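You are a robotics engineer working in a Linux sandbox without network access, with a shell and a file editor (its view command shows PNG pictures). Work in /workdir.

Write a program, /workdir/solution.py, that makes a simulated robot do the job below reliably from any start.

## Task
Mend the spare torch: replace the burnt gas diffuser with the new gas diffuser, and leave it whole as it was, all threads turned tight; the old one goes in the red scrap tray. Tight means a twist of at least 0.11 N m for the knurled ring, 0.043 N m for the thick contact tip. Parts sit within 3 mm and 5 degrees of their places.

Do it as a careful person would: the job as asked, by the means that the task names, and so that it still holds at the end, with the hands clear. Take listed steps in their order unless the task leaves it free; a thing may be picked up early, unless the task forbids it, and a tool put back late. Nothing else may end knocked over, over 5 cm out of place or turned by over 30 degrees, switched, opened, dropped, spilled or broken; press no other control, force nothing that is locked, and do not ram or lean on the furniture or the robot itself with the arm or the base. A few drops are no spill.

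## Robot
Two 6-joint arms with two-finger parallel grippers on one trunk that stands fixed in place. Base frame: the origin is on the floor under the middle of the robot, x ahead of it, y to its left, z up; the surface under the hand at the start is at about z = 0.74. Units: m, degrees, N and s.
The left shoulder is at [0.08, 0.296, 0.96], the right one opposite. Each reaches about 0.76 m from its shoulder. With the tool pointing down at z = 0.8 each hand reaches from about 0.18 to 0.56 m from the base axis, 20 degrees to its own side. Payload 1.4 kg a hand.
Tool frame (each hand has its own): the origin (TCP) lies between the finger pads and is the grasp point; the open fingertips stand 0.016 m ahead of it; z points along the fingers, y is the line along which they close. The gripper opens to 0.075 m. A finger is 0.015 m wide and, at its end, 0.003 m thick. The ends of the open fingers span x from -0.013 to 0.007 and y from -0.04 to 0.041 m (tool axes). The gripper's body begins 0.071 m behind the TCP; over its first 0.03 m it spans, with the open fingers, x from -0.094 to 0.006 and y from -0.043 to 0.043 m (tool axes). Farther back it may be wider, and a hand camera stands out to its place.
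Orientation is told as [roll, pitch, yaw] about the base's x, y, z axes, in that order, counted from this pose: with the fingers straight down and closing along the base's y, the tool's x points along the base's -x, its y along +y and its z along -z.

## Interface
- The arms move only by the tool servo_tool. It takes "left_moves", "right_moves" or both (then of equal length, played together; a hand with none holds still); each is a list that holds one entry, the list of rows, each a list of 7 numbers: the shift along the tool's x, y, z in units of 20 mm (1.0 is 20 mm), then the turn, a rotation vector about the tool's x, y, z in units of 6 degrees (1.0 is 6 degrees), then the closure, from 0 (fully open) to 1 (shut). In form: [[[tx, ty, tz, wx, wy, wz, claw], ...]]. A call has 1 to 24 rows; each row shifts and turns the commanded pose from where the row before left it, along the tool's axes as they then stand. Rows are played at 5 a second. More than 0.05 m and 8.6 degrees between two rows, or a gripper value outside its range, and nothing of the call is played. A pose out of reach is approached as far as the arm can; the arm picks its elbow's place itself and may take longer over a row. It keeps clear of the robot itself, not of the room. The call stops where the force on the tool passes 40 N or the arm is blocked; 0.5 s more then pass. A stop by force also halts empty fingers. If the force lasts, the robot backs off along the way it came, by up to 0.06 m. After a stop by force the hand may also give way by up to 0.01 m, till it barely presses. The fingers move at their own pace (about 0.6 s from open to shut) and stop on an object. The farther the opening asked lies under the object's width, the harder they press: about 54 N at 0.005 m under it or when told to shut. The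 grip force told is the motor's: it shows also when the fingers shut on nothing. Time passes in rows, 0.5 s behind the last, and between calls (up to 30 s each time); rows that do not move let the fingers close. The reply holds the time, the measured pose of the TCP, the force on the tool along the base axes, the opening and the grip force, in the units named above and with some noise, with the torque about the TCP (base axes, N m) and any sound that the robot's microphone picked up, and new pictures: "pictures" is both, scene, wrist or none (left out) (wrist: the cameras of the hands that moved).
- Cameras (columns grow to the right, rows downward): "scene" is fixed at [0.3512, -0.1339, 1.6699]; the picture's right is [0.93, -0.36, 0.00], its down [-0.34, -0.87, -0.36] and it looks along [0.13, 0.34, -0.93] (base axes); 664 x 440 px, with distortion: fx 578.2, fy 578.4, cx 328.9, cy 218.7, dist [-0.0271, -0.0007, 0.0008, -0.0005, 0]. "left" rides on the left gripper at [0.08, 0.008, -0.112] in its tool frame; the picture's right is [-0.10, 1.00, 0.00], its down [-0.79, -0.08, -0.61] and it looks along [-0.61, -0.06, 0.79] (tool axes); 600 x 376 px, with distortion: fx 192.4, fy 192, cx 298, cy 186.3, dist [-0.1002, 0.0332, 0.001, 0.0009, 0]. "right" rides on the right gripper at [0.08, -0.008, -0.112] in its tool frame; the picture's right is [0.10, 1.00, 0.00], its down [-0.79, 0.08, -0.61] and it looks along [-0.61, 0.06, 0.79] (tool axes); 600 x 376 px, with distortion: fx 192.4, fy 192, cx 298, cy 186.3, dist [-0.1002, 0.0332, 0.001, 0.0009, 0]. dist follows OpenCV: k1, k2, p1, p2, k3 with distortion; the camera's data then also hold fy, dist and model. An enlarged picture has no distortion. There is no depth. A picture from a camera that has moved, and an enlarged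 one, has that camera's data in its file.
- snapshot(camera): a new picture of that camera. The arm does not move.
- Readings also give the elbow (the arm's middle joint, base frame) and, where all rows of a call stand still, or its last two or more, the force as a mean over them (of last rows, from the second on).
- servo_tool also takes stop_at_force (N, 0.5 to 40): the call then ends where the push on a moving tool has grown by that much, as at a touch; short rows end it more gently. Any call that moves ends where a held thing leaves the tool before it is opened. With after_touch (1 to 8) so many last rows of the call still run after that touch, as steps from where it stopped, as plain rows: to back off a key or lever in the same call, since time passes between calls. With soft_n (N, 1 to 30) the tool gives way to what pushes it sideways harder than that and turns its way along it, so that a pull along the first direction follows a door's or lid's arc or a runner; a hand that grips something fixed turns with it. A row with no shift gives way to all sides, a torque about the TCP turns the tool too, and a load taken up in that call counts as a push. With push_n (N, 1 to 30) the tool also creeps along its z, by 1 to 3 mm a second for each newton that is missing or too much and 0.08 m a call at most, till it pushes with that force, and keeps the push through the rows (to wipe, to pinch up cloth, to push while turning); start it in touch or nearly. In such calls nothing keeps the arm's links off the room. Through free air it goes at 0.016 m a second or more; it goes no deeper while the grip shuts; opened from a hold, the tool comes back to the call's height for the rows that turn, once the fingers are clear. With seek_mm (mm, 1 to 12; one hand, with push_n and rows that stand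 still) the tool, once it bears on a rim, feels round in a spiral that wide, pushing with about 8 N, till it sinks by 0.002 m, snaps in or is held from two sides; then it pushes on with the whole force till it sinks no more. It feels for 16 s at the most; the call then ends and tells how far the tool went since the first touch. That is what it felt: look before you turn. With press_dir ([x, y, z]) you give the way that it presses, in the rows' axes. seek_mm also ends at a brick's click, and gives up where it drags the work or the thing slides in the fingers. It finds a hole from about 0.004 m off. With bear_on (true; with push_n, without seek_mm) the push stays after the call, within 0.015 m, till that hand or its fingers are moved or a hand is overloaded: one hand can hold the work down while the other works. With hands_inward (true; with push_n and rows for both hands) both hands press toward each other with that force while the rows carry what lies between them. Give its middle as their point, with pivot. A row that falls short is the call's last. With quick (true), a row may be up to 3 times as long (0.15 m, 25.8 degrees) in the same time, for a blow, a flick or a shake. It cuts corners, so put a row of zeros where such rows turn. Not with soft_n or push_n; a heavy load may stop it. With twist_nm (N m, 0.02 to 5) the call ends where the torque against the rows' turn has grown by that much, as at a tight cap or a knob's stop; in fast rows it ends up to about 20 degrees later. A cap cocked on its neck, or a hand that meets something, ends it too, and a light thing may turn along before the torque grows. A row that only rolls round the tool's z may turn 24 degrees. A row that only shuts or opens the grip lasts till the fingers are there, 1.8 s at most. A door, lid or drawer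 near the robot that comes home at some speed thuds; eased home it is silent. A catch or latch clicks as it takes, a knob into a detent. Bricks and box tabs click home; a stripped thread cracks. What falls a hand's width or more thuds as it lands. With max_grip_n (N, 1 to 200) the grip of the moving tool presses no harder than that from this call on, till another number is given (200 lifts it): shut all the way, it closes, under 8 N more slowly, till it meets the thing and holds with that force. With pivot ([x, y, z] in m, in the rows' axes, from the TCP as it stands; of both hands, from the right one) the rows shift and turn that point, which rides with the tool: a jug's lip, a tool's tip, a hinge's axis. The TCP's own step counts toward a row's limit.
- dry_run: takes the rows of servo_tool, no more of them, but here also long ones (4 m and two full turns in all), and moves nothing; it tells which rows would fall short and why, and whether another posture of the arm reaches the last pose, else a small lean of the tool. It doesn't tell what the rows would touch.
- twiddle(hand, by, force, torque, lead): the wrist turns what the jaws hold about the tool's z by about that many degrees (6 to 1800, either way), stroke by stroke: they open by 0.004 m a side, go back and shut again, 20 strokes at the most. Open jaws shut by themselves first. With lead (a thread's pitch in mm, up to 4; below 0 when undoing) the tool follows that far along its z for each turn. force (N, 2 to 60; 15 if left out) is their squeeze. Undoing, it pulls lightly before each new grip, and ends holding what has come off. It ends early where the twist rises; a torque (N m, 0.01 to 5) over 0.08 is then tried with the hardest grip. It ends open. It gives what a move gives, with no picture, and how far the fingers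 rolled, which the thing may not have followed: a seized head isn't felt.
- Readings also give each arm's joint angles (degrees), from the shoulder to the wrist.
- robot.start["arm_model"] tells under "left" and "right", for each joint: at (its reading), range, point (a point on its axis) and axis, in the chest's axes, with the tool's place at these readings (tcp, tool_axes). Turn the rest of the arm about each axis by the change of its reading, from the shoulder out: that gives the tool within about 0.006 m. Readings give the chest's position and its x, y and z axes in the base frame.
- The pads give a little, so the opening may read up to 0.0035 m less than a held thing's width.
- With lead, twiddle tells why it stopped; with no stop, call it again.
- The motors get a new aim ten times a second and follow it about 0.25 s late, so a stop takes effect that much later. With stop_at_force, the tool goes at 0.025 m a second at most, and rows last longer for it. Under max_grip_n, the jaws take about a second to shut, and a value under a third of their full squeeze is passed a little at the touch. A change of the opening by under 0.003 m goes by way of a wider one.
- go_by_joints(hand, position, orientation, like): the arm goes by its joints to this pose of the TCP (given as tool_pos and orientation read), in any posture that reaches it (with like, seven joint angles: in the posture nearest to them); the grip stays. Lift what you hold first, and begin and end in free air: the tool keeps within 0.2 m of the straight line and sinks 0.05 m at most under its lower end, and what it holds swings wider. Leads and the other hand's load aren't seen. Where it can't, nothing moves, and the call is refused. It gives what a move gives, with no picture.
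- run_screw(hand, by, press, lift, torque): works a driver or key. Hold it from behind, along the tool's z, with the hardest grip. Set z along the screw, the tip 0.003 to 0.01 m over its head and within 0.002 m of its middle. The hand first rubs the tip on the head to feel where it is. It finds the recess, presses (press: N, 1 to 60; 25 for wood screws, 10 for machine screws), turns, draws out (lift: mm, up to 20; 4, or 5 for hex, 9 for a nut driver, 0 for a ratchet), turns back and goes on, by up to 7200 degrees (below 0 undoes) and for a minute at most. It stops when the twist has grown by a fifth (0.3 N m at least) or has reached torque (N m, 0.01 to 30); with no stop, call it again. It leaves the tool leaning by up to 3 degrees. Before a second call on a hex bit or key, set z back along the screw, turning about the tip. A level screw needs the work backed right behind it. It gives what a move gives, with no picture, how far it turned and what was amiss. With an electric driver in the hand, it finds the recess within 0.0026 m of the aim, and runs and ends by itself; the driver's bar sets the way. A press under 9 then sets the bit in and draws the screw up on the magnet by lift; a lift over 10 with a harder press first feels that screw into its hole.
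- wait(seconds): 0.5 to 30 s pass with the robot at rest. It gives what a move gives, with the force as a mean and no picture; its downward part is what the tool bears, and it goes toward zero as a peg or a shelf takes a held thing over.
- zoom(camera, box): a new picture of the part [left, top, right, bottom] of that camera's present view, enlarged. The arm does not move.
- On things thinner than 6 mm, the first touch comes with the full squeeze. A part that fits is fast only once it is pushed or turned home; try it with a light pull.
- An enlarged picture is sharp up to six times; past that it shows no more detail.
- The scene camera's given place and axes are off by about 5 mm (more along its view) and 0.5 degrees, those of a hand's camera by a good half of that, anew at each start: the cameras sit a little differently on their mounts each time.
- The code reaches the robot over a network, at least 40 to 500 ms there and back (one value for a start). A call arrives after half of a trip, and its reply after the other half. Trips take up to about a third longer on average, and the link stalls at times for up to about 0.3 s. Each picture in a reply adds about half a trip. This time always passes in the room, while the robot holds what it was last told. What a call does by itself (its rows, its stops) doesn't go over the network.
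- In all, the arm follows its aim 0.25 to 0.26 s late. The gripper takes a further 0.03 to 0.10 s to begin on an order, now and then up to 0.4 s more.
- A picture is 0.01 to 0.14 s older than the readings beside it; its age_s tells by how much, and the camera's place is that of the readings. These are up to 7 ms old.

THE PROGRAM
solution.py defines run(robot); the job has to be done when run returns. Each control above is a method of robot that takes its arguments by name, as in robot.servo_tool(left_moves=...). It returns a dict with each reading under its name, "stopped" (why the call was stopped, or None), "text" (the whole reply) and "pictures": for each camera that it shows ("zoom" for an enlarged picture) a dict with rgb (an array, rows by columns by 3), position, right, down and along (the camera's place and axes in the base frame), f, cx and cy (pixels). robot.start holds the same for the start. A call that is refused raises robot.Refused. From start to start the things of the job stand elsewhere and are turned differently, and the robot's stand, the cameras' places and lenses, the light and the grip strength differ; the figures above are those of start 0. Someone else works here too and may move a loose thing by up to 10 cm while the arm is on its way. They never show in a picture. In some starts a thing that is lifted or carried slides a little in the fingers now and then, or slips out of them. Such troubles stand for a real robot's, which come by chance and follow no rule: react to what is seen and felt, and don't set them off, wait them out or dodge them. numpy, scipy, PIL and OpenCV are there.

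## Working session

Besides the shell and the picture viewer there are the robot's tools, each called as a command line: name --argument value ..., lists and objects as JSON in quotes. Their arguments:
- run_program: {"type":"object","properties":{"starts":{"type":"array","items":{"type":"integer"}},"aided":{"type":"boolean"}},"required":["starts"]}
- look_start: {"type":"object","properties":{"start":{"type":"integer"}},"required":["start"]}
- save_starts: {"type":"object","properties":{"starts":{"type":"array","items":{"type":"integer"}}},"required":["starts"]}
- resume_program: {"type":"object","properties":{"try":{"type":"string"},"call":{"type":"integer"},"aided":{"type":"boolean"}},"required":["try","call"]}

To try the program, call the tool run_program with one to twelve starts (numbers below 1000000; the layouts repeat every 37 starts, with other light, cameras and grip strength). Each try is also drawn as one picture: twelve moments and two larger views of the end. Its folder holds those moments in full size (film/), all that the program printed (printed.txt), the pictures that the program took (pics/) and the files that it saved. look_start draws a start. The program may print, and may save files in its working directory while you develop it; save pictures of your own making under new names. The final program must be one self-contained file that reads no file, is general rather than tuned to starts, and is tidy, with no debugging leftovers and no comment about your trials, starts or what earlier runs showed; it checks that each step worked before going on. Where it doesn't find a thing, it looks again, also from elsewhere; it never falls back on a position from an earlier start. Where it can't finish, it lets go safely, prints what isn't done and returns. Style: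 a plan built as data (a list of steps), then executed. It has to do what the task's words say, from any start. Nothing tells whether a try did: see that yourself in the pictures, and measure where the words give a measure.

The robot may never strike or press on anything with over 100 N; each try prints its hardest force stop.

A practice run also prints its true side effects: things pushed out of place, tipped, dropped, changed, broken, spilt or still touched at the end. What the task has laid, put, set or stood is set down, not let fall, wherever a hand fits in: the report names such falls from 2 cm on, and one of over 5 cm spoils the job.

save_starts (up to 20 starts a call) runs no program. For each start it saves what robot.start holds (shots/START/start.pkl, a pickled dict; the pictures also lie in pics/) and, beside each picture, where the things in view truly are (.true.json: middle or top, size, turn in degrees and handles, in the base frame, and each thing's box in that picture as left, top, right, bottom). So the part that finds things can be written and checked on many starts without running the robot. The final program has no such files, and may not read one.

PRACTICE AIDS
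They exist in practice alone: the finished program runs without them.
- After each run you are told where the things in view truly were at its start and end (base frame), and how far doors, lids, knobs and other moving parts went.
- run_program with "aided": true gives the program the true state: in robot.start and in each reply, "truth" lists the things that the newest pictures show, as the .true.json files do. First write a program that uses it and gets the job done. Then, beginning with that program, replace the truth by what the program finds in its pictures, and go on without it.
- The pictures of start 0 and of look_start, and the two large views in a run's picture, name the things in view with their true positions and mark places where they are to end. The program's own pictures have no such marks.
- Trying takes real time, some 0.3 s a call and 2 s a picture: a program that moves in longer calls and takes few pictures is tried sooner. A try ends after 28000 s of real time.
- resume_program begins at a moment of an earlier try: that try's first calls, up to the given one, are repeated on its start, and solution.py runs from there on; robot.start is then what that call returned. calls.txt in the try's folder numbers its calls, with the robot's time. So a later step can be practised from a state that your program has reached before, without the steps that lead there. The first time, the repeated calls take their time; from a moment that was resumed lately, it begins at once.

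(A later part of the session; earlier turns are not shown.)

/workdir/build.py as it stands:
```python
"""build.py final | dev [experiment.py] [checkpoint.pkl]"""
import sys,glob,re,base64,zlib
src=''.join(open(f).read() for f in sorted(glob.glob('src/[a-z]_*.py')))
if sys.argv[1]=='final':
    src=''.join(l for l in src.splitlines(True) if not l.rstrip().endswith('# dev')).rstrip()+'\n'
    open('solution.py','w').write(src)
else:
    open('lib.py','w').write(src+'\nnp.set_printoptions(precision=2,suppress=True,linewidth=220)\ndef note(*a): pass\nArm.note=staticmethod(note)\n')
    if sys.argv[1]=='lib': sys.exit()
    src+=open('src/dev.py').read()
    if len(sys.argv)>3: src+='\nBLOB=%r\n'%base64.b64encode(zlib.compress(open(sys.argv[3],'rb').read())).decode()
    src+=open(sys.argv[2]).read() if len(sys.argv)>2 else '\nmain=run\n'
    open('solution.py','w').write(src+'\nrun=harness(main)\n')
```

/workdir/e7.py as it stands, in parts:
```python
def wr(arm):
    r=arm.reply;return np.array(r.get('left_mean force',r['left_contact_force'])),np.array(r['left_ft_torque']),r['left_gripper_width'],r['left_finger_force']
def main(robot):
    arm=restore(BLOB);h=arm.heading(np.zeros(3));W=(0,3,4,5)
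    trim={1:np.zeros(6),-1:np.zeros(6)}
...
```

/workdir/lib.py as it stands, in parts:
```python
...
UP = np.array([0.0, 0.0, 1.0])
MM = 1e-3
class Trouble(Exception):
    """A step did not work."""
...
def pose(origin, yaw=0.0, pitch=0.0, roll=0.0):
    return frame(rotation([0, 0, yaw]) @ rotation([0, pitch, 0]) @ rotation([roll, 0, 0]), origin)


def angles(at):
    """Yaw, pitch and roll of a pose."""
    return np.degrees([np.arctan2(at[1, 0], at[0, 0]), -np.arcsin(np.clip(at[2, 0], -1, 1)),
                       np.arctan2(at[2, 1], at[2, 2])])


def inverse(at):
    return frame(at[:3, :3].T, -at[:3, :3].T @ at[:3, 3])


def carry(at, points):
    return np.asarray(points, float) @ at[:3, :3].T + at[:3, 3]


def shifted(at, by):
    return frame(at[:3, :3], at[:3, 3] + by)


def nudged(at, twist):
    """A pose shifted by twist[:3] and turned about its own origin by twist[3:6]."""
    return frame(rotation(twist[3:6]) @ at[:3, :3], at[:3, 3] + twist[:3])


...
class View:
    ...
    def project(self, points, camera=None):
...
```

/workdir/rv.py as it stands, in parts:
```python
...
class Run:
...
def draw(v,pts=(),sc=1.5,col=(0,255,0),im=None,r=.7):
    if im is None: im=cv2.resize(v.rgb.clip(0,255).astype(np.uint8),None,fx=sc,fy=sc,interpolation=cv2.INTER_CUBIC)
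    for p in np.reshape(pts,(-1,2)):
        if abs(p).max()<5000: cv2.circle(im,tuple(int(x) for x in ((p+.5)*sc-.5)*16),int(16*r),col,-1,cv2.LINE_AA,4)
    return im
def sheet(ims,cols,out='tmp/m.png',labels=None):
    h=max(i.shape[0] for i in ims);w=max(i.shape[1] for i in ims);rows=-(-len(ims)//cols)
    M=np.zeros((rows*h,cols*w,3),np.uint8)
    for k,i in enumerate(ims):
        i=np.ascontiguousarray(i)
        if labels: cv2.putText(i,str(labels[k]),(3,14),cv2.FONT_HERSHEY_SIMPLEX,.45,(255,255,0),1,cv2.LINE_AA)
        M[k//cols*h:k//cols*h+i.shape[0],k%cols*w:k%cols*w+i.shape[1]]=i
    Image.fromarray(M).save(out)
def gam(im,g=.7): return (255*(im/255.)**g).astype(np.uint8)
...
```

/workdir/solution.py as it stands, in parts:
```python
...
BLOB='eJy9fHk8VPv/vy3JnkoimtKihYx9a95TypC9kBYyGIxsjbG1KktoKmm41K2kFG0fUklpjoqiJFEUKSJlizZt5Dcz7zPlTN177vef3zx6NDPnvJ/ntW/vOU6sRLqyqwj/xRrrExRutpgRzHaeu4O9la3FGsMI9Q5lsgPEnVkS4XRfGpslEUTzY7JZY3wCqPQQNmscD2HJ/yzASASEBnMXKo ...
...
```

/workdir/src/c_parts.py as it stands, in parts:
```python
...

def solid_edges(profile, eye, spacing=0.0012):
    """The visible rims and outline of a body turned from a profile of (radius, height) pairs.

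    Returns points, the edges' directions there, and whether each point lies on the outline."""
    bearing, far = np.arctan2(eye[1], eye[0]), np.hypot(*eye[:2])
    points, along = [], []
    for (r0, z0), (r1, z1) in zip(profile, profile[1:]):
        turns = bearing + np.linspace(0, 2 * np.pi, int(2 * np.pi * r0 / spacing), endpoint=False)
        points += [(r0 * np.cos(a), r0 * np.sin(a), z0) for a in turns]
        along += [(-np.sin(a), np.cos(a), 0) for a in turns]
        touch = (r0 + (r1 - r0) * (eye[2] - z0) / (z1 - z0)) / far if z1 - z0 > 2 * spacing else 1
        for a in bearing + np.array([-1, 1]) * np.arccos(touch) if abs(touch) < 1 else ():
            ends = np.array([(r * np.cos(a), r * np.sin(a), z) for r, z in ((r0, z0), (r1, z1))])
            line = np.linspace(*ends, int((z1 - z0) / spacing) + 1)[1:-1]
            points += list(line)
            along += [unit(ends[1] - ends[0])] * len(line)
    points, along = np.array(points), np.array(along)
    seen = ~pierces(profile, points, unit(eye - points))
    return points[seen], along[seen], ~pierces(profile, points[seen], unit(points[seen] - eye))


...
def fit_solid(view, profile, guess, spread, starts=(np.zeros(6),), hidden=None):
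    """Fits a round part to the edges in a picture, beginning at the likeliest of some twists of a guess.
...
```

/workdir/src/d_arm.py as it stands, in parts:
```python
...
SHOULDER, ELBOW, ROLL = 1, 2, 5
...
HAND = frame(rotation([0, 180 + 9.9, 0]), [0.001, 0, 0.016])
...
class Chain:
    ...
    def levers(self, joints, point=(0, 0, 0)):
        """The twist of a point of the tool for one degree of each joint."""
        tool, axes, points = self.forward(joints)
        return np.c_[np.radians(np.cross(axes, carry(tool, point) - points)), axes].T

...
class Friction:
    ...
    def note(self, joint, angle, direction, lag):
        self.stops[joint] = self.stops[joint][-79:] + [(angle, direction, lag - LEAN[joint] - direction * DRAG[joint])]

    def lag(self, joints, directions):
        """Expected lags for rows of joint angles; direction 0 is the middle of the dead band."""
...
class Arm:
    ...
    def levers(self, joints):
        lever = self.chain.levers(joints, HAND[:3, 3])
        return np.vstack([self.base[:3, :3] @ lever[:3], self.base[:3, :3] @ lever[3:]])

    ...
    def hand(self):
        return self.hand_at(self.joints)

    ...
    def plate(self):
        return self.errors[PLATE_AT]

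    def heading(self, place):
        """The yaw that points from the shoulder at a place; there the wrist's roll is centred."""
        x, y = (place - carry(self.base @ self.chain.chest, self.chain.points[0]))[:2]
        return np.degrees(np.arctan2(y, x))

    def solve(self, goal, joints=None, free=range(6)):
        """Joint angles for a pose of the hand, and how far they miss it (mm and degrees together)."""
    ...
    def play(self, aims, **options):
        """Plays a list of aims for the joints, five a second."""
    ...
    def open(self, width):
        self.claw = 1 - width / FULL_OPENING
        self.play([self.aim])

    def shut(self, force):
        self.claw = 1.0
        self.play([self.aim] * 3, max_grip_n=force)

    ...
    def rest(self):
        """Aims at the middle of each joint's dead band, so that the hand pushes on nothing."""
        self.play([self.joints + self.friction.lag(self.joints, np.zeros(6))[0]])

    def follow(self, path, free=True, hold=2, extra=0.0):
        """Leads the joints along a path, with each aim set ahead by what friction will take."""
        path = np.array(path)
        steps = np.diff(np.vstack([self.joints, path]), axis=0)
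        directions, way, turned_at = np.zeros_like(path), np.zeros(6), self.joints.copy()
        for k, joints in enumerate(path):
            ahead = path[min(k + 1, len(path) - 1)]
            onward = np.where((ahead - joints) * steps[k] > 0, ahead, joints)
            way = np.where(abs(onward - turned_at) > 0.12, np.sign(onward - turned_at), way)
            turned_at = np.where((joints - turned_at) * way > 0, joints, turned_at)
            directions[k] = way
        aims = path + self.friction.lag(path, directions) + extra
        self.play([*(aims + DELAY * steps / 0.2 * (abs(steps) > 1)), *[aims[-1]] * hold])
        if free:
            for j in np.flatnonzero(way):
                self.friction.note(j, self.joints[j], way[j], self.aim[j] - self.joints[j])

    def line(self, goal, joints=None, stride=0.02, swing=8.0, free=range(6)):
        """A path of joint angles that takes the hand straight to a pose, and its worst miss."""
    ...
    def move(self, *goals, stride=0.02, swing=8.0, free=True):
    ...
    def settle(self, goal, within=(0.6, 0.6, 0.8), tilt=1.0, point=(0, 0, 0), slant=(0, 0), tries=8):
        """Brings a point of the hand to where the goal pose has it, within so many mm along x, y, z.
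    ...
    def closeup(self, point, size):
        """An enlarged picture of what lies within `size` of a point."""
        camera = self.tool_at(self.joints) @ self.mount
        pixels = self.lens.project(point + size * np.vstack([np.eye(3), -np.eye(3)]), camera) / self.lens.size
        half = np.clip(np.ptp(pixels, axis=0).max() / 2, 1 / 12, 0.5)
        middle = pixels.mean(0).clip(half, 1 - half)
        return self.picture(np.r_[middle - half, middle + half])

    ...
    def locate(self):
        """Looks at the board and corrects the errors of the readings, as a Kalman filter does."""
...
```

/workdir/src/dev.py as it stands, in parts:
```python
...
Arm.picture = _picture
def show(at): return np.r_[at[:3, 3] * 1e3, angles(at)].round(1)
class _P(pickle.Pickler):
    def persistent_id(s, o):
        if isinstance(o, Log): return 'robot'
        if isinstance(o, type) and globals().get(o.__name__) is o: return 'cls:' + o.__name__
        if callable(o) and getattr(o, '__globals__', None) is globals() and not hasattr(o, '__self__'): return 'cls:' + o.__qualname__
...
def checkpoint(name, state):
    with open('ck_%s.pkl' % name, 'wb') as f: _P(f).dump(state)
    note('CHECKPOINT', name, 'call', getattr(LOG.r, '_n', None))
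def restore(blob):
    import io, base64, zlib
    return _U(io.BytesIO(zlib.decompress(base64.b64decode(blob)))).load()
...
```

View /workdir/tmp/m.png

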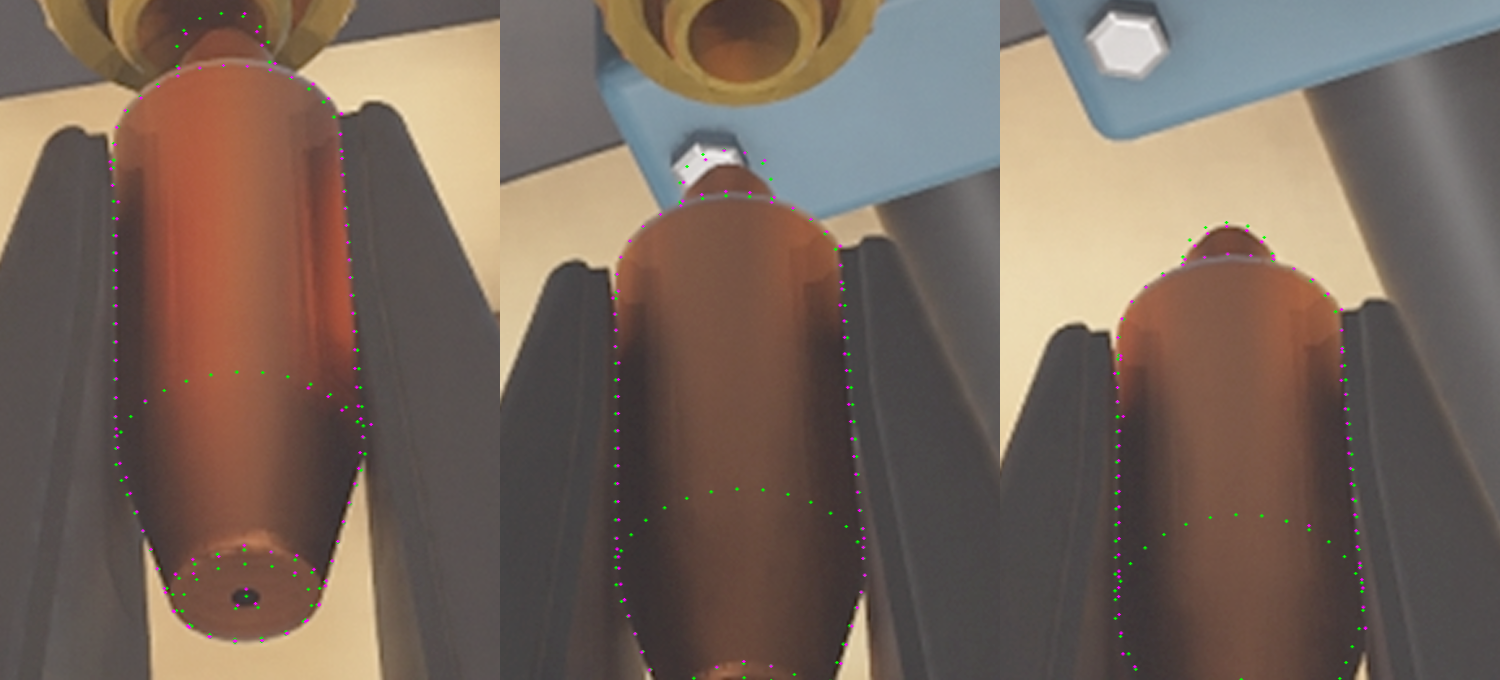

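```bash
cd /workdir && python3 - <<'E'
s=open('src/c_parts.py').read()
s=s.replace('''def solid_edges(''','''class Part:
    """A round part: its section (radius and height in mm), and how high and how wide it is gripped."""

    def __init__(self, name, section, hold, width):
        self.name, self.profile, self.hold, self.width = name, MM * np.array(section), MM * hold, MM * width
        self.radius, self.height = self.profile.max(0)


SLEEVE = [(6.1, 0), (10.5, 0), (10.5, 22), (6.1, 22), (6.1, 0)]
NOZZLE = Part("nozzle", [(12.5, 0), (14.3, 0), (14.3, 18), (14, 56), (11, 86), (9, 86), (12.5, 0)], 23, 28)
TIP = Part("contact tip", [(0, 0), (1.4, 0), (3, 3), (3, 8), (6, 8.2), (6, 29), (3.4, 37.6), (0.6, 38), (0, 38)], 12, 12)
RING = Part("knurled ring", [(6.1, 0), (9.1, 0), (9.1, 12), (6.1, 12), (6.1, 0)], 3.5, 18)
BURNT = Part("burnt diffuser", SLEEVE, 6, 21)
NEW = Part("new diffuser", SLEEVE, 6, 21)


def solid_edges(''',1)
open('src/c_parts.py','w').write(s)
s=open('src/dev.py').read()
s=s.replace("        if isinstance(o, type) and","        if isinstance(o, Part): return 'cls:' + [k for k, v in globals().items() if v is o][0]\n        if isinstance(o, type) and")
s=s.replace("def show(at)","def wr(arm):\n    r=arm.reply;s=arm.side;return np.array(r.get(s+'_mean force',r[s+'_contact_force'])).round(1),r[s+'_ft_torque'][2],r[s+'_gripper_width']*1e3,r[s+'_finger_force']\nArm.tell = lambda self, *a: note(*a, show(self.hand), 'foot', self.foot * 1e3, *wr(self))\ndef show(at)")
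open('src/dev.py','w').write(s)
E
cat > src/e_hand.py <<'E'


# ---------------------------------------------------------------- handling parts

SPINNERS = (0, 3, 4, 5)


class Lost(Trouble):
    """A part is not in the fingers, or not where it was seen."""


class Hand(Arm):
    """An arm that handles round parts. `grip` is the pose in the hand of the part held or aimed at."""

    part, grip = None, np.eye(4)

    @property
    def foot(self):
        return (self.hand @ self.grip)[:3, 3]

    def holding(self, place, turn=0.0):
        """The hand's pose that has the part upright with its foot at a place."""
        return pose(place, self.heading(place) + turn) @ inverse(self.grip)

    def reaches(self, goal):
        joints, miss = self.solve(goal)
        return miss < 1 and joints[ELBOW] > 35

    def eased(self, goal):
        """A pose, leaning outward as far as the arm needs to get there."""
        axis = pose([0, 0, 0], self.heading(goal[:3, 3]))[:3, 1]
        leaning = [nudged(goal, np.r_[0, 0, 0, -lean * axis]) for lean in range(0, 60, 4)]
        return next(filter(self.reaches, leaning), leaning[-1])

    def travel(self, goal, height):
        """Goes up, across and down to a pose, with fingers and part above a height on the way."""
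        top = height + (self.part.hold if self.part else 0)
        self.move(*(self.eased(shifted(at, UP * max(top - at[2, 3], 0))) for at in (self.hand, goal)), self.eased(goal))

    def approach(self, goal, within=(0.8, 0.8, 0.9), slant=(0, 0), looks=3):
        """Brings the part's foot to where a pose has it, as confirmed by the camera."""
        self.locate()
        for _ in range(looks):
            if self.settle(goal, within, 1.2, self.grip[:3, 3], slant, tries=0):
                break
            self.settle(goal, np.multiply(within, 0.85), 1.0, self.grip[:3, 3], slant)
            self.locate()
        self.tell("approached")  # dev

    def grasp(self, part, place, force):
        """Shuts the fingers on a part that stands at a place."""
        self.rest()
        self.shut(force)
        self.part = part
        self.feel()
        self.locate()
        self.grip = inverse(self.hand) @ pose(place, angles(self.hand)[0])
        self.tell("grasped")  # dev

    def feel(self):
        if not -3.5 * MM < self.opening - self.part.width < 2 * MM:
            raise Lost("the %s is not in the fingers" % self.part.name)

    def inspect(self, fresh=False):
        """Looks how the part sits in the fingers. Only a part that has slid changes its height there."""
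        self.feel()
        part = self.part
        view = self.closeup(carry(self.hand @ self.grip, UP * part.height / 2), part.height / 2 + 0.012)
        view.pose = inverse(HAND) @ self.mount
        guess = pose(self.grip[:3, 3] * [1, 0, 1], 0, angles(self.grip)[1])
        starts = [np.array([x * MM, 0, z * MM, 0, tilt, 0]) for x in np.arange(-4, 4.1, 0.5) for z in (0,) for tilt in (-3, 0, 3)]
        grip, share = fit_solid(view, part.profile, guess, np.diag([0.002, 0.0005, 0.00005, 1, 2, 0.01]) ** 2, starts)
        loose, share2 = fit_solid(view, part.profile, grip, np.diag([0.002, 0.0005, 0.003, 1, 2, 0.01]) ** 2)
        self.note("inspect", part.name, show(self.grip), show(grip), share, show(loose), share2)  # dev
        self.grip = grip

    def release(self):
        self.rest()
        self.open(self.part.width + 0.014)
        self.part = None

    def slide(self, place, turn=0.0, stride=0.004):
        """Moves the part's foot to a place, in touch with whatever guides or stops it."""
        self.move(self.holding(place, turn), stride=stride, free=False)
        self.tell("slid")  # dev

    def enter(self, mouth, turn=0.0, play=0.4):
        """Leads the part's foot past a mouth. The shoulder alone lowers it, along a known arc."""
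        goal = self.holding(mouth, turn)
        lever = self.levers(self.solve(goal)[0])[:3, SHOULDER]
        for _ in range(6):
            hover = shifted(self.holding(mouth, turn), 0.0035 * lever / lever[2])
            self.approach(hover, (play, play, 1.5), lever[:2] / lever[2])
            end = self.joints + np.eye(6)[SHOULDER] * (mouth[2] - 0.0035 - self.foot[2]) / lever[2]
            self.follow(np.linspace(self.joints, end, 7)[1:], free=False, hold=3)
            self.locate()
            self.tell("entered", mouth * 1e3)  # dev
            if self.foot[2] < mouth[2] - 0.0018:
                return
            self.slide(mouth + 0.005 * UP, turn)
            self.inspect()
        raise Trouble("the %s does not go into its place" % self.part.name)

    def spin(self, axis, turn, trim, push=0.0):
        """Spins the hand about an upright axis. `trim` learns what the same stroke misses each time."""
        path, _ = self.line(self.holding(np.r_[axis[:2], self.foot[2]], turn), swing=16, free=SPINNERS)
        self.follow(path, free=False, extra=np.linspace(0, 1, len(path))[:, None] * trim + push)
        trim[[0, 3, 4]] = (trim + 0.6 * (path[-1] - self.joints)).clip(-1, 1)[[0, 3, 4]]
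        self.tell("spun", turn, self.aim[ROLL] - self.joints[ROLL])  # dev

    def tug(self):
        """Pulls lightly at the held part, and tells whether it came up."""
        aim, before = self.aim, self.hand
        self.move(shifted(before, 0.008 * UP), free=False)
        self.tell("tug", 1e3 * (self.hand[2, 3] - before[2, 3]))  # dev
        if self.hand[2, 3] - before[2, 3] > 0.003:
            return True
        self.play([aim] * 2)
        return False
E
python3 - <<'E'
s=open('/workdir/src/d_arm.py').read()
s=s.replace("""        aims = path + self.friction.lag(path, directions) + extra
""","""        aims = np.where(way == 0, self.aim, path + self.friction.lag(path, directions)) + extra
""") if False else s
open('/workdir/src/d_arm.py','w').write(s)
E
cat > e8.py <<'E'
def main(robot):
    arm=restore(BLOB);arm.__class__=Hand
    arm.part=TIP;arm.grip=pose([.0008,0,-.0123])
    H=np.array([-.0173,.1356,.0128])
    arm.travel(arm.holding(H+.03*UP),.11);arm.locate();arm.inspect()
    arm.move(arm.holding(H+.006*UP),stride=.008)
    arm.enter(H);arm.slide(H-.010*UP);arm.locate();arm.inspect();arm.release();arm.locate();arm.closeup(H+.012*UP,.03)
    checkpoint('parked',arm)
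    S=np.r_[arm.plate[:2],.0762];arm.grip=inverse(pose([0,0,RING.hold]))
    arm.travel(arm.holding(S+.025*UP,-100),.11);arm.open(.032);arm.locate();arm.move(arm.holding(S+.002*UP,-100),stride=.008);arm.approach(arm.holding(S,-100))
    trims=np.zeros((2,6))
    for k in range(20):
        if k==0: arm.grasp(RING,S,25)
        else: arm.shut(25)
        if k==0:
            for y in(-98,-96,-94,-92,-90): arm.spin(S,y,np.zeros(6))
        arm.spin(S,100,trims[0]);arm.locate();arm.closeup(S+.008*UP,.02)
        z=arm.hand[2,3]
        if arm.tug():break
        arm.open(.032);arm.spin(S,-100,trims[1])
    note('strokes',k+1)
    checkpoint('ringoff',arm)
    arm.slide(S+.025*UP,100);arm.locate();arm.inspect()
    P=np.array([-.09,.15,-.0092])
    arm.travel(arm.holding(P+.02*UP),.11);arm.locate();arm.inspect();arm.slide(P-.003*UP);arm.locate();arm.tell('down');arm.inspect();arm.release();arm.locate();arm.closeup(P,.02)
    checkpoint('ringparked',arm)
    S=np.r_[arm.plate[:2],.054];arm.grip=inverse(pose([0,0,BURNT.hold],0,-8))
    arm.travel(arm.holding(S+.045*UP),.11);arm.open(.036);arm.locate();arm.closeup(S+.02*UP,.03);arm.move(arm.holding(S+.002*UP),stride=.008);arm.approach(arm.holding(S))
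    arm.grasp(BURNT,S,20);arm.inspect();arm.slide(S+.048*UP);arm.locate();arm.inspect()
    T=np.array([.068,-.143,.005])
    arm.travel(arm.holding(T+.04*UP),.11);arm.locate();arm.inspect();arm.slide(T-.004*UP);arm.locate();arm.tell('down');arm.release();arm.locate();arm.closeup(T+.01*UP,.025)
    N=np.array([-.035,-.1505,.0008]);arm.grip=inverse(pose([0,0,NEW.hold]))
    arm.travel(arm.holding(N+.04*UP,-20),.06);arm.locate();arm.closeup(N+.01*UP,.025)
    arm.move(arm.holding(N+.04*UP,70));arm.locate();arm.closeup(N+.01*UP,.025)
    checkpoint('atnew',arm)
    arm.move(arm.holding(N+.002*UP,70),stride=.008);arm.approach(arm.holding(N,70));arm.closeup(N+.01*UP,.025);arm.grasp(NEW,N,20);arm.inspect()
    S=np.r_[arm.plate[:2],.0922]
    arm.travel(arm.holding(S+.03*UP),.11);arm.locate();arm.closeup(S-.015*UP,.035);arm.inspect();arm.move(arm.holding(S+.007*UP),stride=.008)
    checkpoint('overstem',arm)
    arm.enter(S);arm.slide(S-.041*UP);arm.locate();arm.tell('down');arm.inspect();arm.release();arm.locate();arm.closeup(S-.02*UP,.03)
    checkpoint('newon',arm)
E
python3 build.py dev e8.py runs/009_start0/ck_off2.pkl
```

```text
(no output)
```

resume_program --try "009_start0" --call 193 --aided true

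```text
start 0: the program ran to its end; ended at 780 s after 265 calls; force stops 0; side effects: none; picture: runs/010_start0/film.png
truly, at the start (base frame, m): new gas diffuser middle [0.417, 0.049, 0.761], turned 120.0 degrees; thick contact tip middle [0.452, 0.2, 0.852], turned -90.0 degrees; copper nozzle middle [0.452, 0.2, 0.831], turned -90.0 degrees; scrap top [0.52, 0.057, 0.754], turned 3.0 degrees; spare torch neck middle [0.505, 0.2, 0.795], turned -90.0 degrees; torch parts board middle [0.52, 0.2, 0.751], turned -90.0 degrees; red scrap tray middle [0.52, 0.057, 0.762], turned 3.0 degrees
truly, at the end (base frame, m): new gas diffuser middle [0.452, 0.199, 0.814], turned 70.0 degrees; knurled ring middle [0.361, 0.352, 0.746], turned -37.0 degrees; thick contact tip middle [0.436, 0.336, 0.773], turned -14.0 degrees; copper nozzle middle [0.429, 0.468, 0.793], turned -51.0 degrees; burnt gas diffuser middle [0.519, 0.057, 0.765], turned -103.0 degrees; scrap top [0.52, 0.057, 0.754], turned 3.0 degrees; spare torch neck middle [0.504, 0.2, 0.795], turned -90.0 degrees; torch parts board middle [0.52, 0.2, 0.751], turned -90.0 degrees; red scrap tray middle [0.52, 0.057, 0.762], turned 3.0 degrees; torch leaflet middle [0.792, 0.152, 0.873], turned -84.0 degrees
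```

```bash
cd /workdir && grep -v locate runs/010_start0/dbg.txt | cut -c1-220; tail -1 runs/010_start0/calls.txt
```

```text
#3 p2 349s inspect contact tip [0.8 0. -12.3 0. -0. 0. ] [0.8 -0.1 -12.3 -0. 0.6 -0. ] 0.67 [1.3 -0.2 -13. -0. 1.2 -0.1] 0.714
#13 p4 367s approached [-16.6 135.6 28.5 5.4 -1. -0.4] foot [-15.62 135.55 16.17] [-0.2 -0. -0.8] 0.06 11.7 17.1
#15 p5 370s entered [-17.3 135.6 12.8] [-19.1 135.4 23.1 5.4 -0.2 -0.4] foot [-18.24 135.34 10.78] [-1.7 -0.2 0.9] 0 11.7 17
#16 p5 372s slid [-17.3 136.3 17.4 5.1 -0.7 -0. ] foot [-16.37 136.27 5.1 ] [0.1 0.4 1.2] 0.01 11.7 17
#18 p7 372s inspect contact tip [0.8 -0.1 -12.3 -0. 0.6 -0. ] [1. -0.2 -12.3 -0. 0.2 -0.3] 0.804 [1.6 -0.2 -12.9 -0. 0.5 -0.3] 0.786
#22 p9 374s CHECKPOINT parked call 23
#54 p14 441s approached [1. 0.7 80.3 -114. -0.2 0.4] foot [1.02 0.65 76.77] [0.5 -0.1 -0.1] -0.02 32.4 0.1
#57 p15 444s grasped [-0.2 1.1 80.1 -113.9 -0.3 0.1] foot [-0.33 0.76 76.2 ] [-0.4 -0.2 -0.2] 0.06 16.1 26.2
#58 p15 446s spun -98 1.53 [0.1 0.9 80.1 -113.6 -0.2 0.1] foot [-0.06 0.57 76.18] [-0.9 -0.2 -0.2] -0.1 16.1 25.8
#59 p15 447s spun -96 1.23 [0.1 1.1 80.1 -111.6 -0.2 0.1] foot [-0.04 0.77 76.2 ] [-1.1 0.3 0.2] -0.05 16.1 25.9
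#60 p15 449s spun -94 1.18 [0.2 1.2 80.1 -109.5 -0.2 0.1] foot [0.1 0.82 76.21] [-1. 0. 0.2] -0.07 16.1 26.3
#61 p15 450s spun -92 0.99 [0.1 1.1 80.1 -107.1 -0.3 0.1] foot [0.01 0.73 76.2 ] [-1.3 0. -1.3] -0.04 16.1 26.6
#62 p15 452s spun -90 1.17 [0.1 1.2 80.1 -105.1 -0.2 0.1] foot [0.03 0.81 76.22] [-0.8 -0.3 -0.2] -0.05 16.1 25.8
#63 p15 455s spun 100 -1.29 [-0.8 0.6 80.9 87.6 0.2 0. ] foot [-0.84 0.94 77. ] [1.1 -0.4 0.2] 0.07 16.1 25.7
#66 p17 457s tug 0.394 [-1. 1.8 81.2 87.7 0.1 0.2] foot [-0.97 2.21 77.28] [0.1 -0.6 -7.4] 0.03 16.1 25.7
#69 p17 463s spun -100 1.2 [0.5 0.8 80.8 -115.6 -0.4 0.3] foot [0.37 0.44 76.93] [1.1 0.1 0.3] -0.04 31.8 0
#71 p17 469s spun 100 -1.31 [-0.1 1.8 81.6 87.6 -0.2 -0.1] foot [-0.13 2.17 77.74] [1.4 -1.4 -1.2] 0.08 17 26.7
#74 p19 471s tug 0.127 [-1.3 2. 81.6 87.6 -0.2 0.2] foot [-1.32 2.35 77.73] [-1.3 -0.6 -8.1] -0.02 17 26.4
#77 p19 477s spun -100 1.42 [-0.2 0.8 81.6 -115.8 -0.4 0.1] foot [-0.41 0.41 77.76] [0.4 0.4 0.4] -0.07 31.7 0
#79 p19 483s spun 100 -1.27 [-0.6 1. 82.3 87.5 -0.1 -0. ] foot [-0.58 1.36 78.42] [0.2 -1.1 -0.1] 0.07 15.9 26
#82 p21 485s tug 0.449 [-1.2 1.8 82.8 87.4 -0.1 0.1] foot [-1.14 2.22 78.92] [0.3 -1. -7. ] -0.01 15.9 26.3
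#85 p21 492s spun -100 1.31 [-0.2 0.2 82.4 -115.9 -0.3 0.2] foot [-0.33 -0.19 78.51] [-0.6 0.7 0.1] -0.04 31.8 0.2
#87 p21 498s spun 100 -1.29 [-0.6 1.1 83.1 87.3 -0.5 -0.1] foot [-0.56 1.56 79.18] [-0.4 -1.1 1. ] 0.07 16.9 20.4
#90 p23 499s tug 0.429 [-1.2 1.1 83.6 87.3 -0.5 0. ] foot [-1.2 1.52 79.68] [0.1 -0.6 -7.3] -0.04 16.9 20.9
#93 p23 506s spun -100 1.51 [0.2 1.6 83.5 -115.8 -0.3 0.2] foot [0.05 1.22 79.58] [-0.9 1.3 0. ] -0.07 31.9 0
#95 p23 512s spun 100 -1.18 [-0.5 0.2 84.2 87.2 -0.2 -0.2] foot [-0.44 0.56 80.31] [0.6 -2. -1.5] 0.05 15.9 25.8
#98 p25 514s tug 0.443 [-1.5 0.8 84.6 87.2 -0.3 0.1] foot [-1.49 1.19 80.68] [-0. -0.6 -6.9] 0 15.9 26.5
#101 p25 520s spun -100 1.35 [2.3 0.3 84.4 -115.8 -0.2 0.8] foot [2.21 -0.05 80.48] [0.6 0.3 -0.5] -0.03 31.6 0
#103 p25 526s spun 100 -1.14 [-0.4 1.3 84.7 87.3 -0.2 -0.2] foot [-0.33 1.73 80.87] [-0.8 -0.1 -0.2] 0.05 17.1 21.3
#106 p27 528s tug 9.17 [-0.6 2. 93.9 87.3 -0.2 -0.2] foot [-0.61 2.38 90.07] [0. -0.1 -1.9] 0 17.1 21.1
#106 p27 528s strokes 6
#106 p27 528s CHECKPOINT ringoff call 107
#107 p27 530s slid [-2. 0.5 105.1 86. -0.3 0.5] foot [-1.98 0.95 101.24] [0.1 0.3 -2. ] 0.01 17.1 20.7
#109 p29 530s inspect knurled ring [0.4 0. -3.9 -0. 0.3 -0.1] [-2.2 0.1 -3.9 0. 2.6 0.2] 0.438 [-2.1 0.1 -4.1 0. 2.8 0.4] 0.424
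#112 p31 536s inspect knurled ring [-2.2 0.1 -3.9 0. 2.6 0.2] [-1. -0.1 -3.9 0. 1.7 0.3] 0.448 [1.4 -0.1 -6.5 0. 1.3 0.4] 0.584
#113 p31 539s slid [-91.6 151.6 -3.5 8.7 -1.8 -0.1] foot [-92.38 151.43 -7.37] [-1. 0.5 6.5] -0.05 17.1 21.3
#114 p32 539s down [-91.4 151.9 -3.4 8.8 -1.8 -0.1] foot [-92.23 151.72 -7.32] [-1. 0.5 6.5] -0.05 17.1 21.3
#115 p33 539s inspect knurled ring [-1. -0.1 -3.9 0. 1.7 0.3] [-1.5 0.1 -3.9 0. 3.1 0.6] 0.487 [-0.9 0. -4.6 0. 3.3 1. ] 0.521
#119 p35 541s CHECKPOINT ringparked call 120
#137 p40 575s approached [0.1 0.4 60.3 -14.4 -7.8 -0.2] foot [0.08 0.35 54.3 ] [0.6 -0.2 0. ] 0.03 36 0
#140 p41 579s grasped [0.2 0.4 60.4 -14.4 -7.8 -0.1] foot [-0.35 0.72 54. ] [0.4 -0.3 -0.2] 0.02 19.6 16.3
#141 p42 579s inspect burnt diffuser [-1.5 0.2 -6.3 0. 7.8 0.2] [-1. 0.1 -6.3 0. 8. 0. ] 0.514 [-0.7 0.1 -6.7 0. 8.2 0.1] 0.555
#142 p42 583s slid [-0.4 0.4 111.4 -14.4 -8.1 -0. ] foot [-0.46 0.49 105.04] [0.2 -0.1 -1.8] -0.04 19.6 16.3
#144 p44 583s inspect burnt diffuser [-1. 0.1 -6.3 0. 8. 0. ] [-0.9 0.1 -6.3 0. 8. 0.3] 0.377 [0.4 -0. -8.2 0.1 9. 0.5] 0.575
#147 p46 588s inspect burnt diffuser [-0.9 0.1 -6.3 0. 8. 0.3] [-1.2 -0.3 -6.3 0.1 8.6 0.4] 0.438 [0.1 -0.1 -8. 0.1 9.1 0.6] 0.555
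#148 p46 593s slid [67.9 -142.4 10.9 -27.9 -8.6 -0.3] foot [67.56 -142.57 4.49] [-1.6 1. 3.9] -0.03 19.6 16.4
#149 p47 593s down [67.7 -142.5 11. -27.9 -8.6 -0.3] foot [67.37 -142.69 4.62] [-1.6 1. 3.9] -0.03 19.6 16.4
#159 p53 604s CHECKPOINT atnew call 160
#163 p55 609s approached [-35.3 -150.5 6.6 34.9 -0.1 0.1] foot [-35.28 -150.49 0.65] [-0.9 0.7 1.3] 0.04 34.4 0
#167 p57 613s grasped [-35.2 -150.6 6.7 34.9 -0.1 0.1] foot [-35. -150.5 0.8] [-0.9 0.7 -0.1] 0.04 20.3 16.3
#168 p58 613s inspect new diffuser [0.2 0. -5.9 -0. 0.1 -0.1] [-0.3 0. -5.9 0. 0.3 0.4] 0.712 [0. 0.1 -6.3 0. 0.7 0.6] 0.726
#172 p61 618s inspect new diffuser [-0.3 0. -5.9 0. 0.3 0.4] [0.4 0. -5.9 0. 0.4 0.1] 0.658 [1.8 -0.1 -8. 0. 1.3 0.1] 0.774
#173 p61 621s CHECKPOINT overstem call 174
#189 p65 651s approached [0.4 0.5 102.1 -14.2 -0.2 -0.1] foot [0.83 0.41 96.23] [1. -0.1 -0.2] 0.03 20.3 16.2
#191 p66 654s entered [-0.34 0.62 92.2 ] [-0.8 0.9 96.7 -14.2 0.5 -0.1] foot [-0.46 0.89 90.75] [-2.5 0.9 1.3] -0.01 20.3 16.4
#192 p66 656s slid [-0.1 0.6 105.1 -14.3 -0.6 -0.1] foot [0.3 0.55 99.15] [3.8 -1. -0.4] 0.04 20.3 16.1
#193 p67 656s inspect new diffuser [0.4 0. -5.9 0. 0.4 0.1] [0.3 0. -5.9 0. 0.3 0.5] 0.658 [1.9 -0.1 -8.1 -0. 1.5 0.2] 0.767
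#201 p69 672s approached [-0.1 0.3 100.6 -14.6 -0.2 -0.4] foot [0.25 0.17 94.75] [-2. 0.4 -0.1] 0.01 20 15.6
#203 p70 674s entered [-0.34 0.62 92.2 ] [-1. 0.4 97. -14.6 0.3 -0.4] foot [-0.72 0.28 91.05] [-1.7 0.4 1. ] 0.01 20 16.2
#204 p70 677s slid [-0.8 0.2 106.3 -14.6 -0.5 -0.4] foot [-0.4 0.12 100.38] [1.2 -0.4 -0.9] 0.01 20 16.3
#205 p71 677s inspect new diffuser [0.3 0. -5.9 0. 0.3 0.5] [0.5 -0. -5.9 -0. -1.2 0.4] 0.589 [1.8 -0. -8. -0. 1.2 0.4] 0.76
#208 p73 679s approached [0.7 0.2 102.1 -14.7 0.9 -0.4] foot [1.07 0.05 96.23] [-3.7 0.9 -0.6] 0.04 20 16.2
#210 p74 682s entered [-0.34 0.62 92.2 ] [-0.6 0.5 96.8 -14.6 1.7 -0.4] foot [-0.27 0.39 90.85] [-1.5 0.7 0.7] -0.03 20 15.9
#211 p74 684s slid [0.4 0.8 105.8 -14.5 0.8 -0.4] foot [0.82 0.66 99.87] [1.5 -0.8 -1.6] -0.04 20 15.8
#212 p75 684s inspect new diffuser [0.5 -0. -5.9 -0. -1.2 0.4] [0.3 -0. -5.9 -0. 0.4 0.2] 0.644 [1.9 -0.1 -8.1 -0. 1.4 0.1] 0.774
#235 p79 732s approached [-0.1 0.7 99.9 -13.7 0.2 -0.5] foot [0.18 0.52 93.96] [-2. 0.6 0.3] 0.01 20 16.2
#237 p80 735s entered [-0.34 0.62 92.2 ] [-0.8 0.8 96.7 -13.7 0.6 -0.4] foot [-0.5 0.71 90.82] [-1.5 0.2 0.7] -0.02 20 16.2
#238 p80 737s slid [0.6 -0.6 105. -14.4 -0.5 -0.1] foot [1. -0.71 99.11] [4. -0.2 -0.1] 0.03 20 16.1
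#239 p81 737s inspect new diffuser [0.3 -0. -5.9 -0. 0.4 0.2] [-0.5 -0.1 -5.9 0. 1.6 0.5] 0.582 [1.7 -0.1 -7.9 0. 1.4 0.3] 0.753
#256 p85 771s approached [1.6 0.7 102.9 -14.1 -1.4 -0.5] foot [1.2 0.61 96.95] [-1.6 0.2 0.7] 0 20 16.4
#258 p86 773s entered [-0.34 0.62 92.2 ] [-0.3 1.3 94.5 -14.1 -0.3 -0.6] foot [-0.83 1.23 88.61] [-1.9 0.5 0.3] 0 20 16.1
#259 p86 777s slid [0.7 0.1 59.5 -14.6 -1.5 -0.5] foot [0.26 -0.02 53.57] [0.8 0.5 3.4] 0.01 20 16.4
#260 p87 777s down [0.4 0.3 59.6 -14.6 -1.5 -0.5] foot [-0.04 0.19 53.68] [0.8 0.5 3.4] 0.01 20 16.4
#261 p88 777s inspect new diffuser [-0.5 -0.1 -5.9 0. 1.6 0.5] [-0.4 -0.1 -5.9 0. 1.7 0.2] 0.596 [0.9 -0.1 -7.4 0. 2.1 0.1] 0.733
#265 p90 779s CHECKPOINT newon call 266
#265 p90 779s cpu 6.54
458 779.6 s zoom
```

```bash
cd /workdir
python3 rv.py 010 4 .8 9 16 27 29 31 35 42 44 58 60 61 90
```

```text
(no output)
```

View /workdir/tmp/m.png

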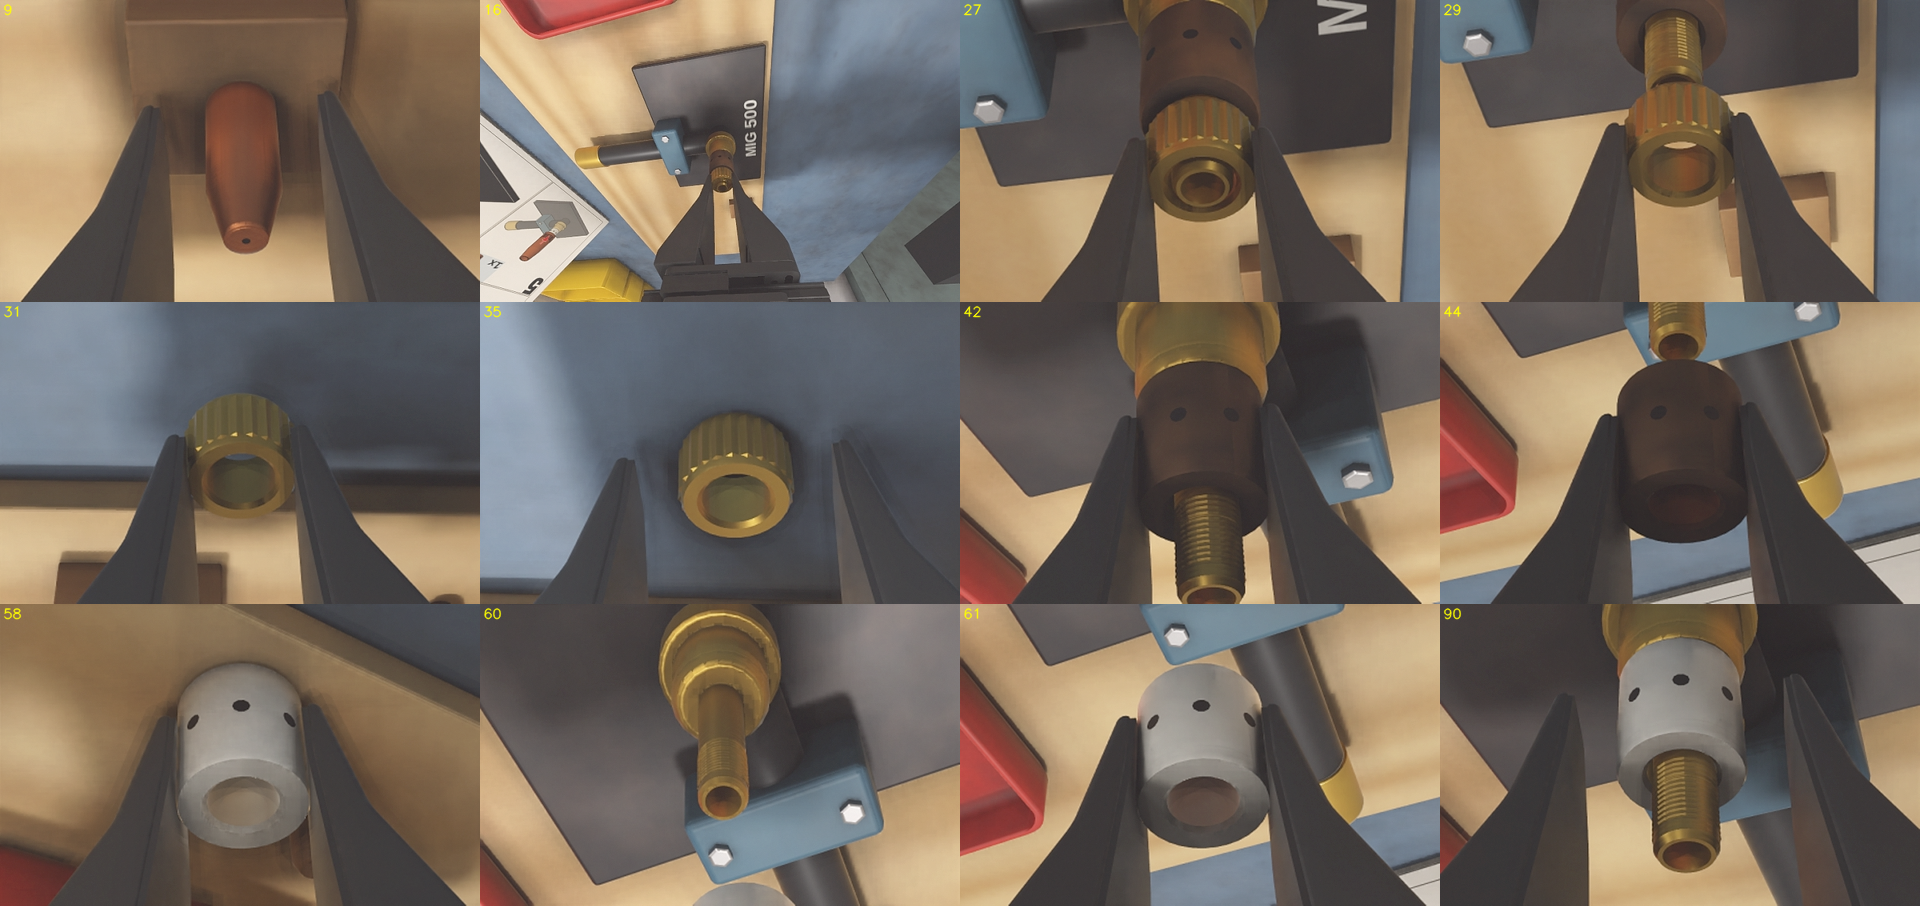

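```bash
cd /workdir && python3 build.py lib; cat > tmp/m4.py <<'E'
import sys;sys.path.insert(0,'.')
from rv import *
R=Run('010');ims=[]
RG=MM*np.array([(6.1,0),(8.5,0),(8.9,.6),(8.9,11.2),(8.3,12),(6.1,12),(5.4,10.6),(5.4,1.4),(6.1,0)])
SL=MM*np.array([(6.1,0),(10.1,0),(10.35,.4),(10.35,21.7),(6.1,22),(5.4,20.6),(5.4,1.4),(6.1,0)])
for n,P0,z in((29,RG,-3.9),(31,RG,-3.9),(33,RG,-3.9),(44,SL,-6.3),(58,SL,-5.9),(61,SL,-5.9)):
  for sz in(.003,.00005):
    v=R.view(n);v.pose=inverse(HAND)@v.d['mount']
    st=[np.array([x,0,z,0,p,0]) for x in np.arange(-4,4.1,.5)*MM for z in np.arange(-2,2.1,1)*sz/2 for p in(-3,0,3)]
    at,q=fit_solid(v,P0,pose([0,0,z*MM]),np.diag([.003,.0005,sz,1,4,.01])**2,st)
    print(n,at[:3,3]*1e3,angles(at),round(q,2))
  P,A,S=solid_edges(P0,carry(inverse(at),v.pose[:3,3]))
  im=gam(draw(v,sc=3));im=draw(v,v.project(carry(at,P)),3,im=im,r=1);im=draw(v,v.found[0],3,(255,0,255),im=im,r=1)
  c=(v.project(carry(at,[0,0,P0[:,1].max()/2]))*3).astype(int);ims.append(im[c[1]-370:c[1]+370,c[0]-280:c[0]+280][(100 if P0 is RG else 0):])
sheet(ims,3)
E
python3 tmp/m4.py
```

```text
29 [-0.36  0.07 -4.67] [ 0.   -1.08 -0.1 ] 0.74
29 [-1.12  0.14 -3.9 ] [-0.   -0.87  0.08] 0.73
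31 [-0.46  0.1  -4.56] [-0.   -1.05  0.01] 0.75
31 [-1.11  0.07 -3.9 ] [-0.   -0.86  0.02] 0.75
33 [-0.39  0.08 -4.7 ] [ 0.   -0.3  -0.04] 0.69
33 [-1.28  0.12 -3.9 ] [0.   0.29 0.08] 0.69
44 [-0.28 -0.18 -5.85] [-0.01 -2.31  0.5 ] 0.52
44 [-0.97  0.06 -6.29] [0.   5.34 0.  ] 0.5
58 [-0.25  0.11 -5.45] [-0.   -0.63  0.25] 0.74
58 [-0.17  0.08 -5.9 ] [0.   1.65 0.15] 0.81
61 [-0.32  0.05 -5.83] [0.   1.7  0.27] 0.78
61 [-0.26  0.04 -5.9 ] [0.   1.75 0.24] 0.78
```

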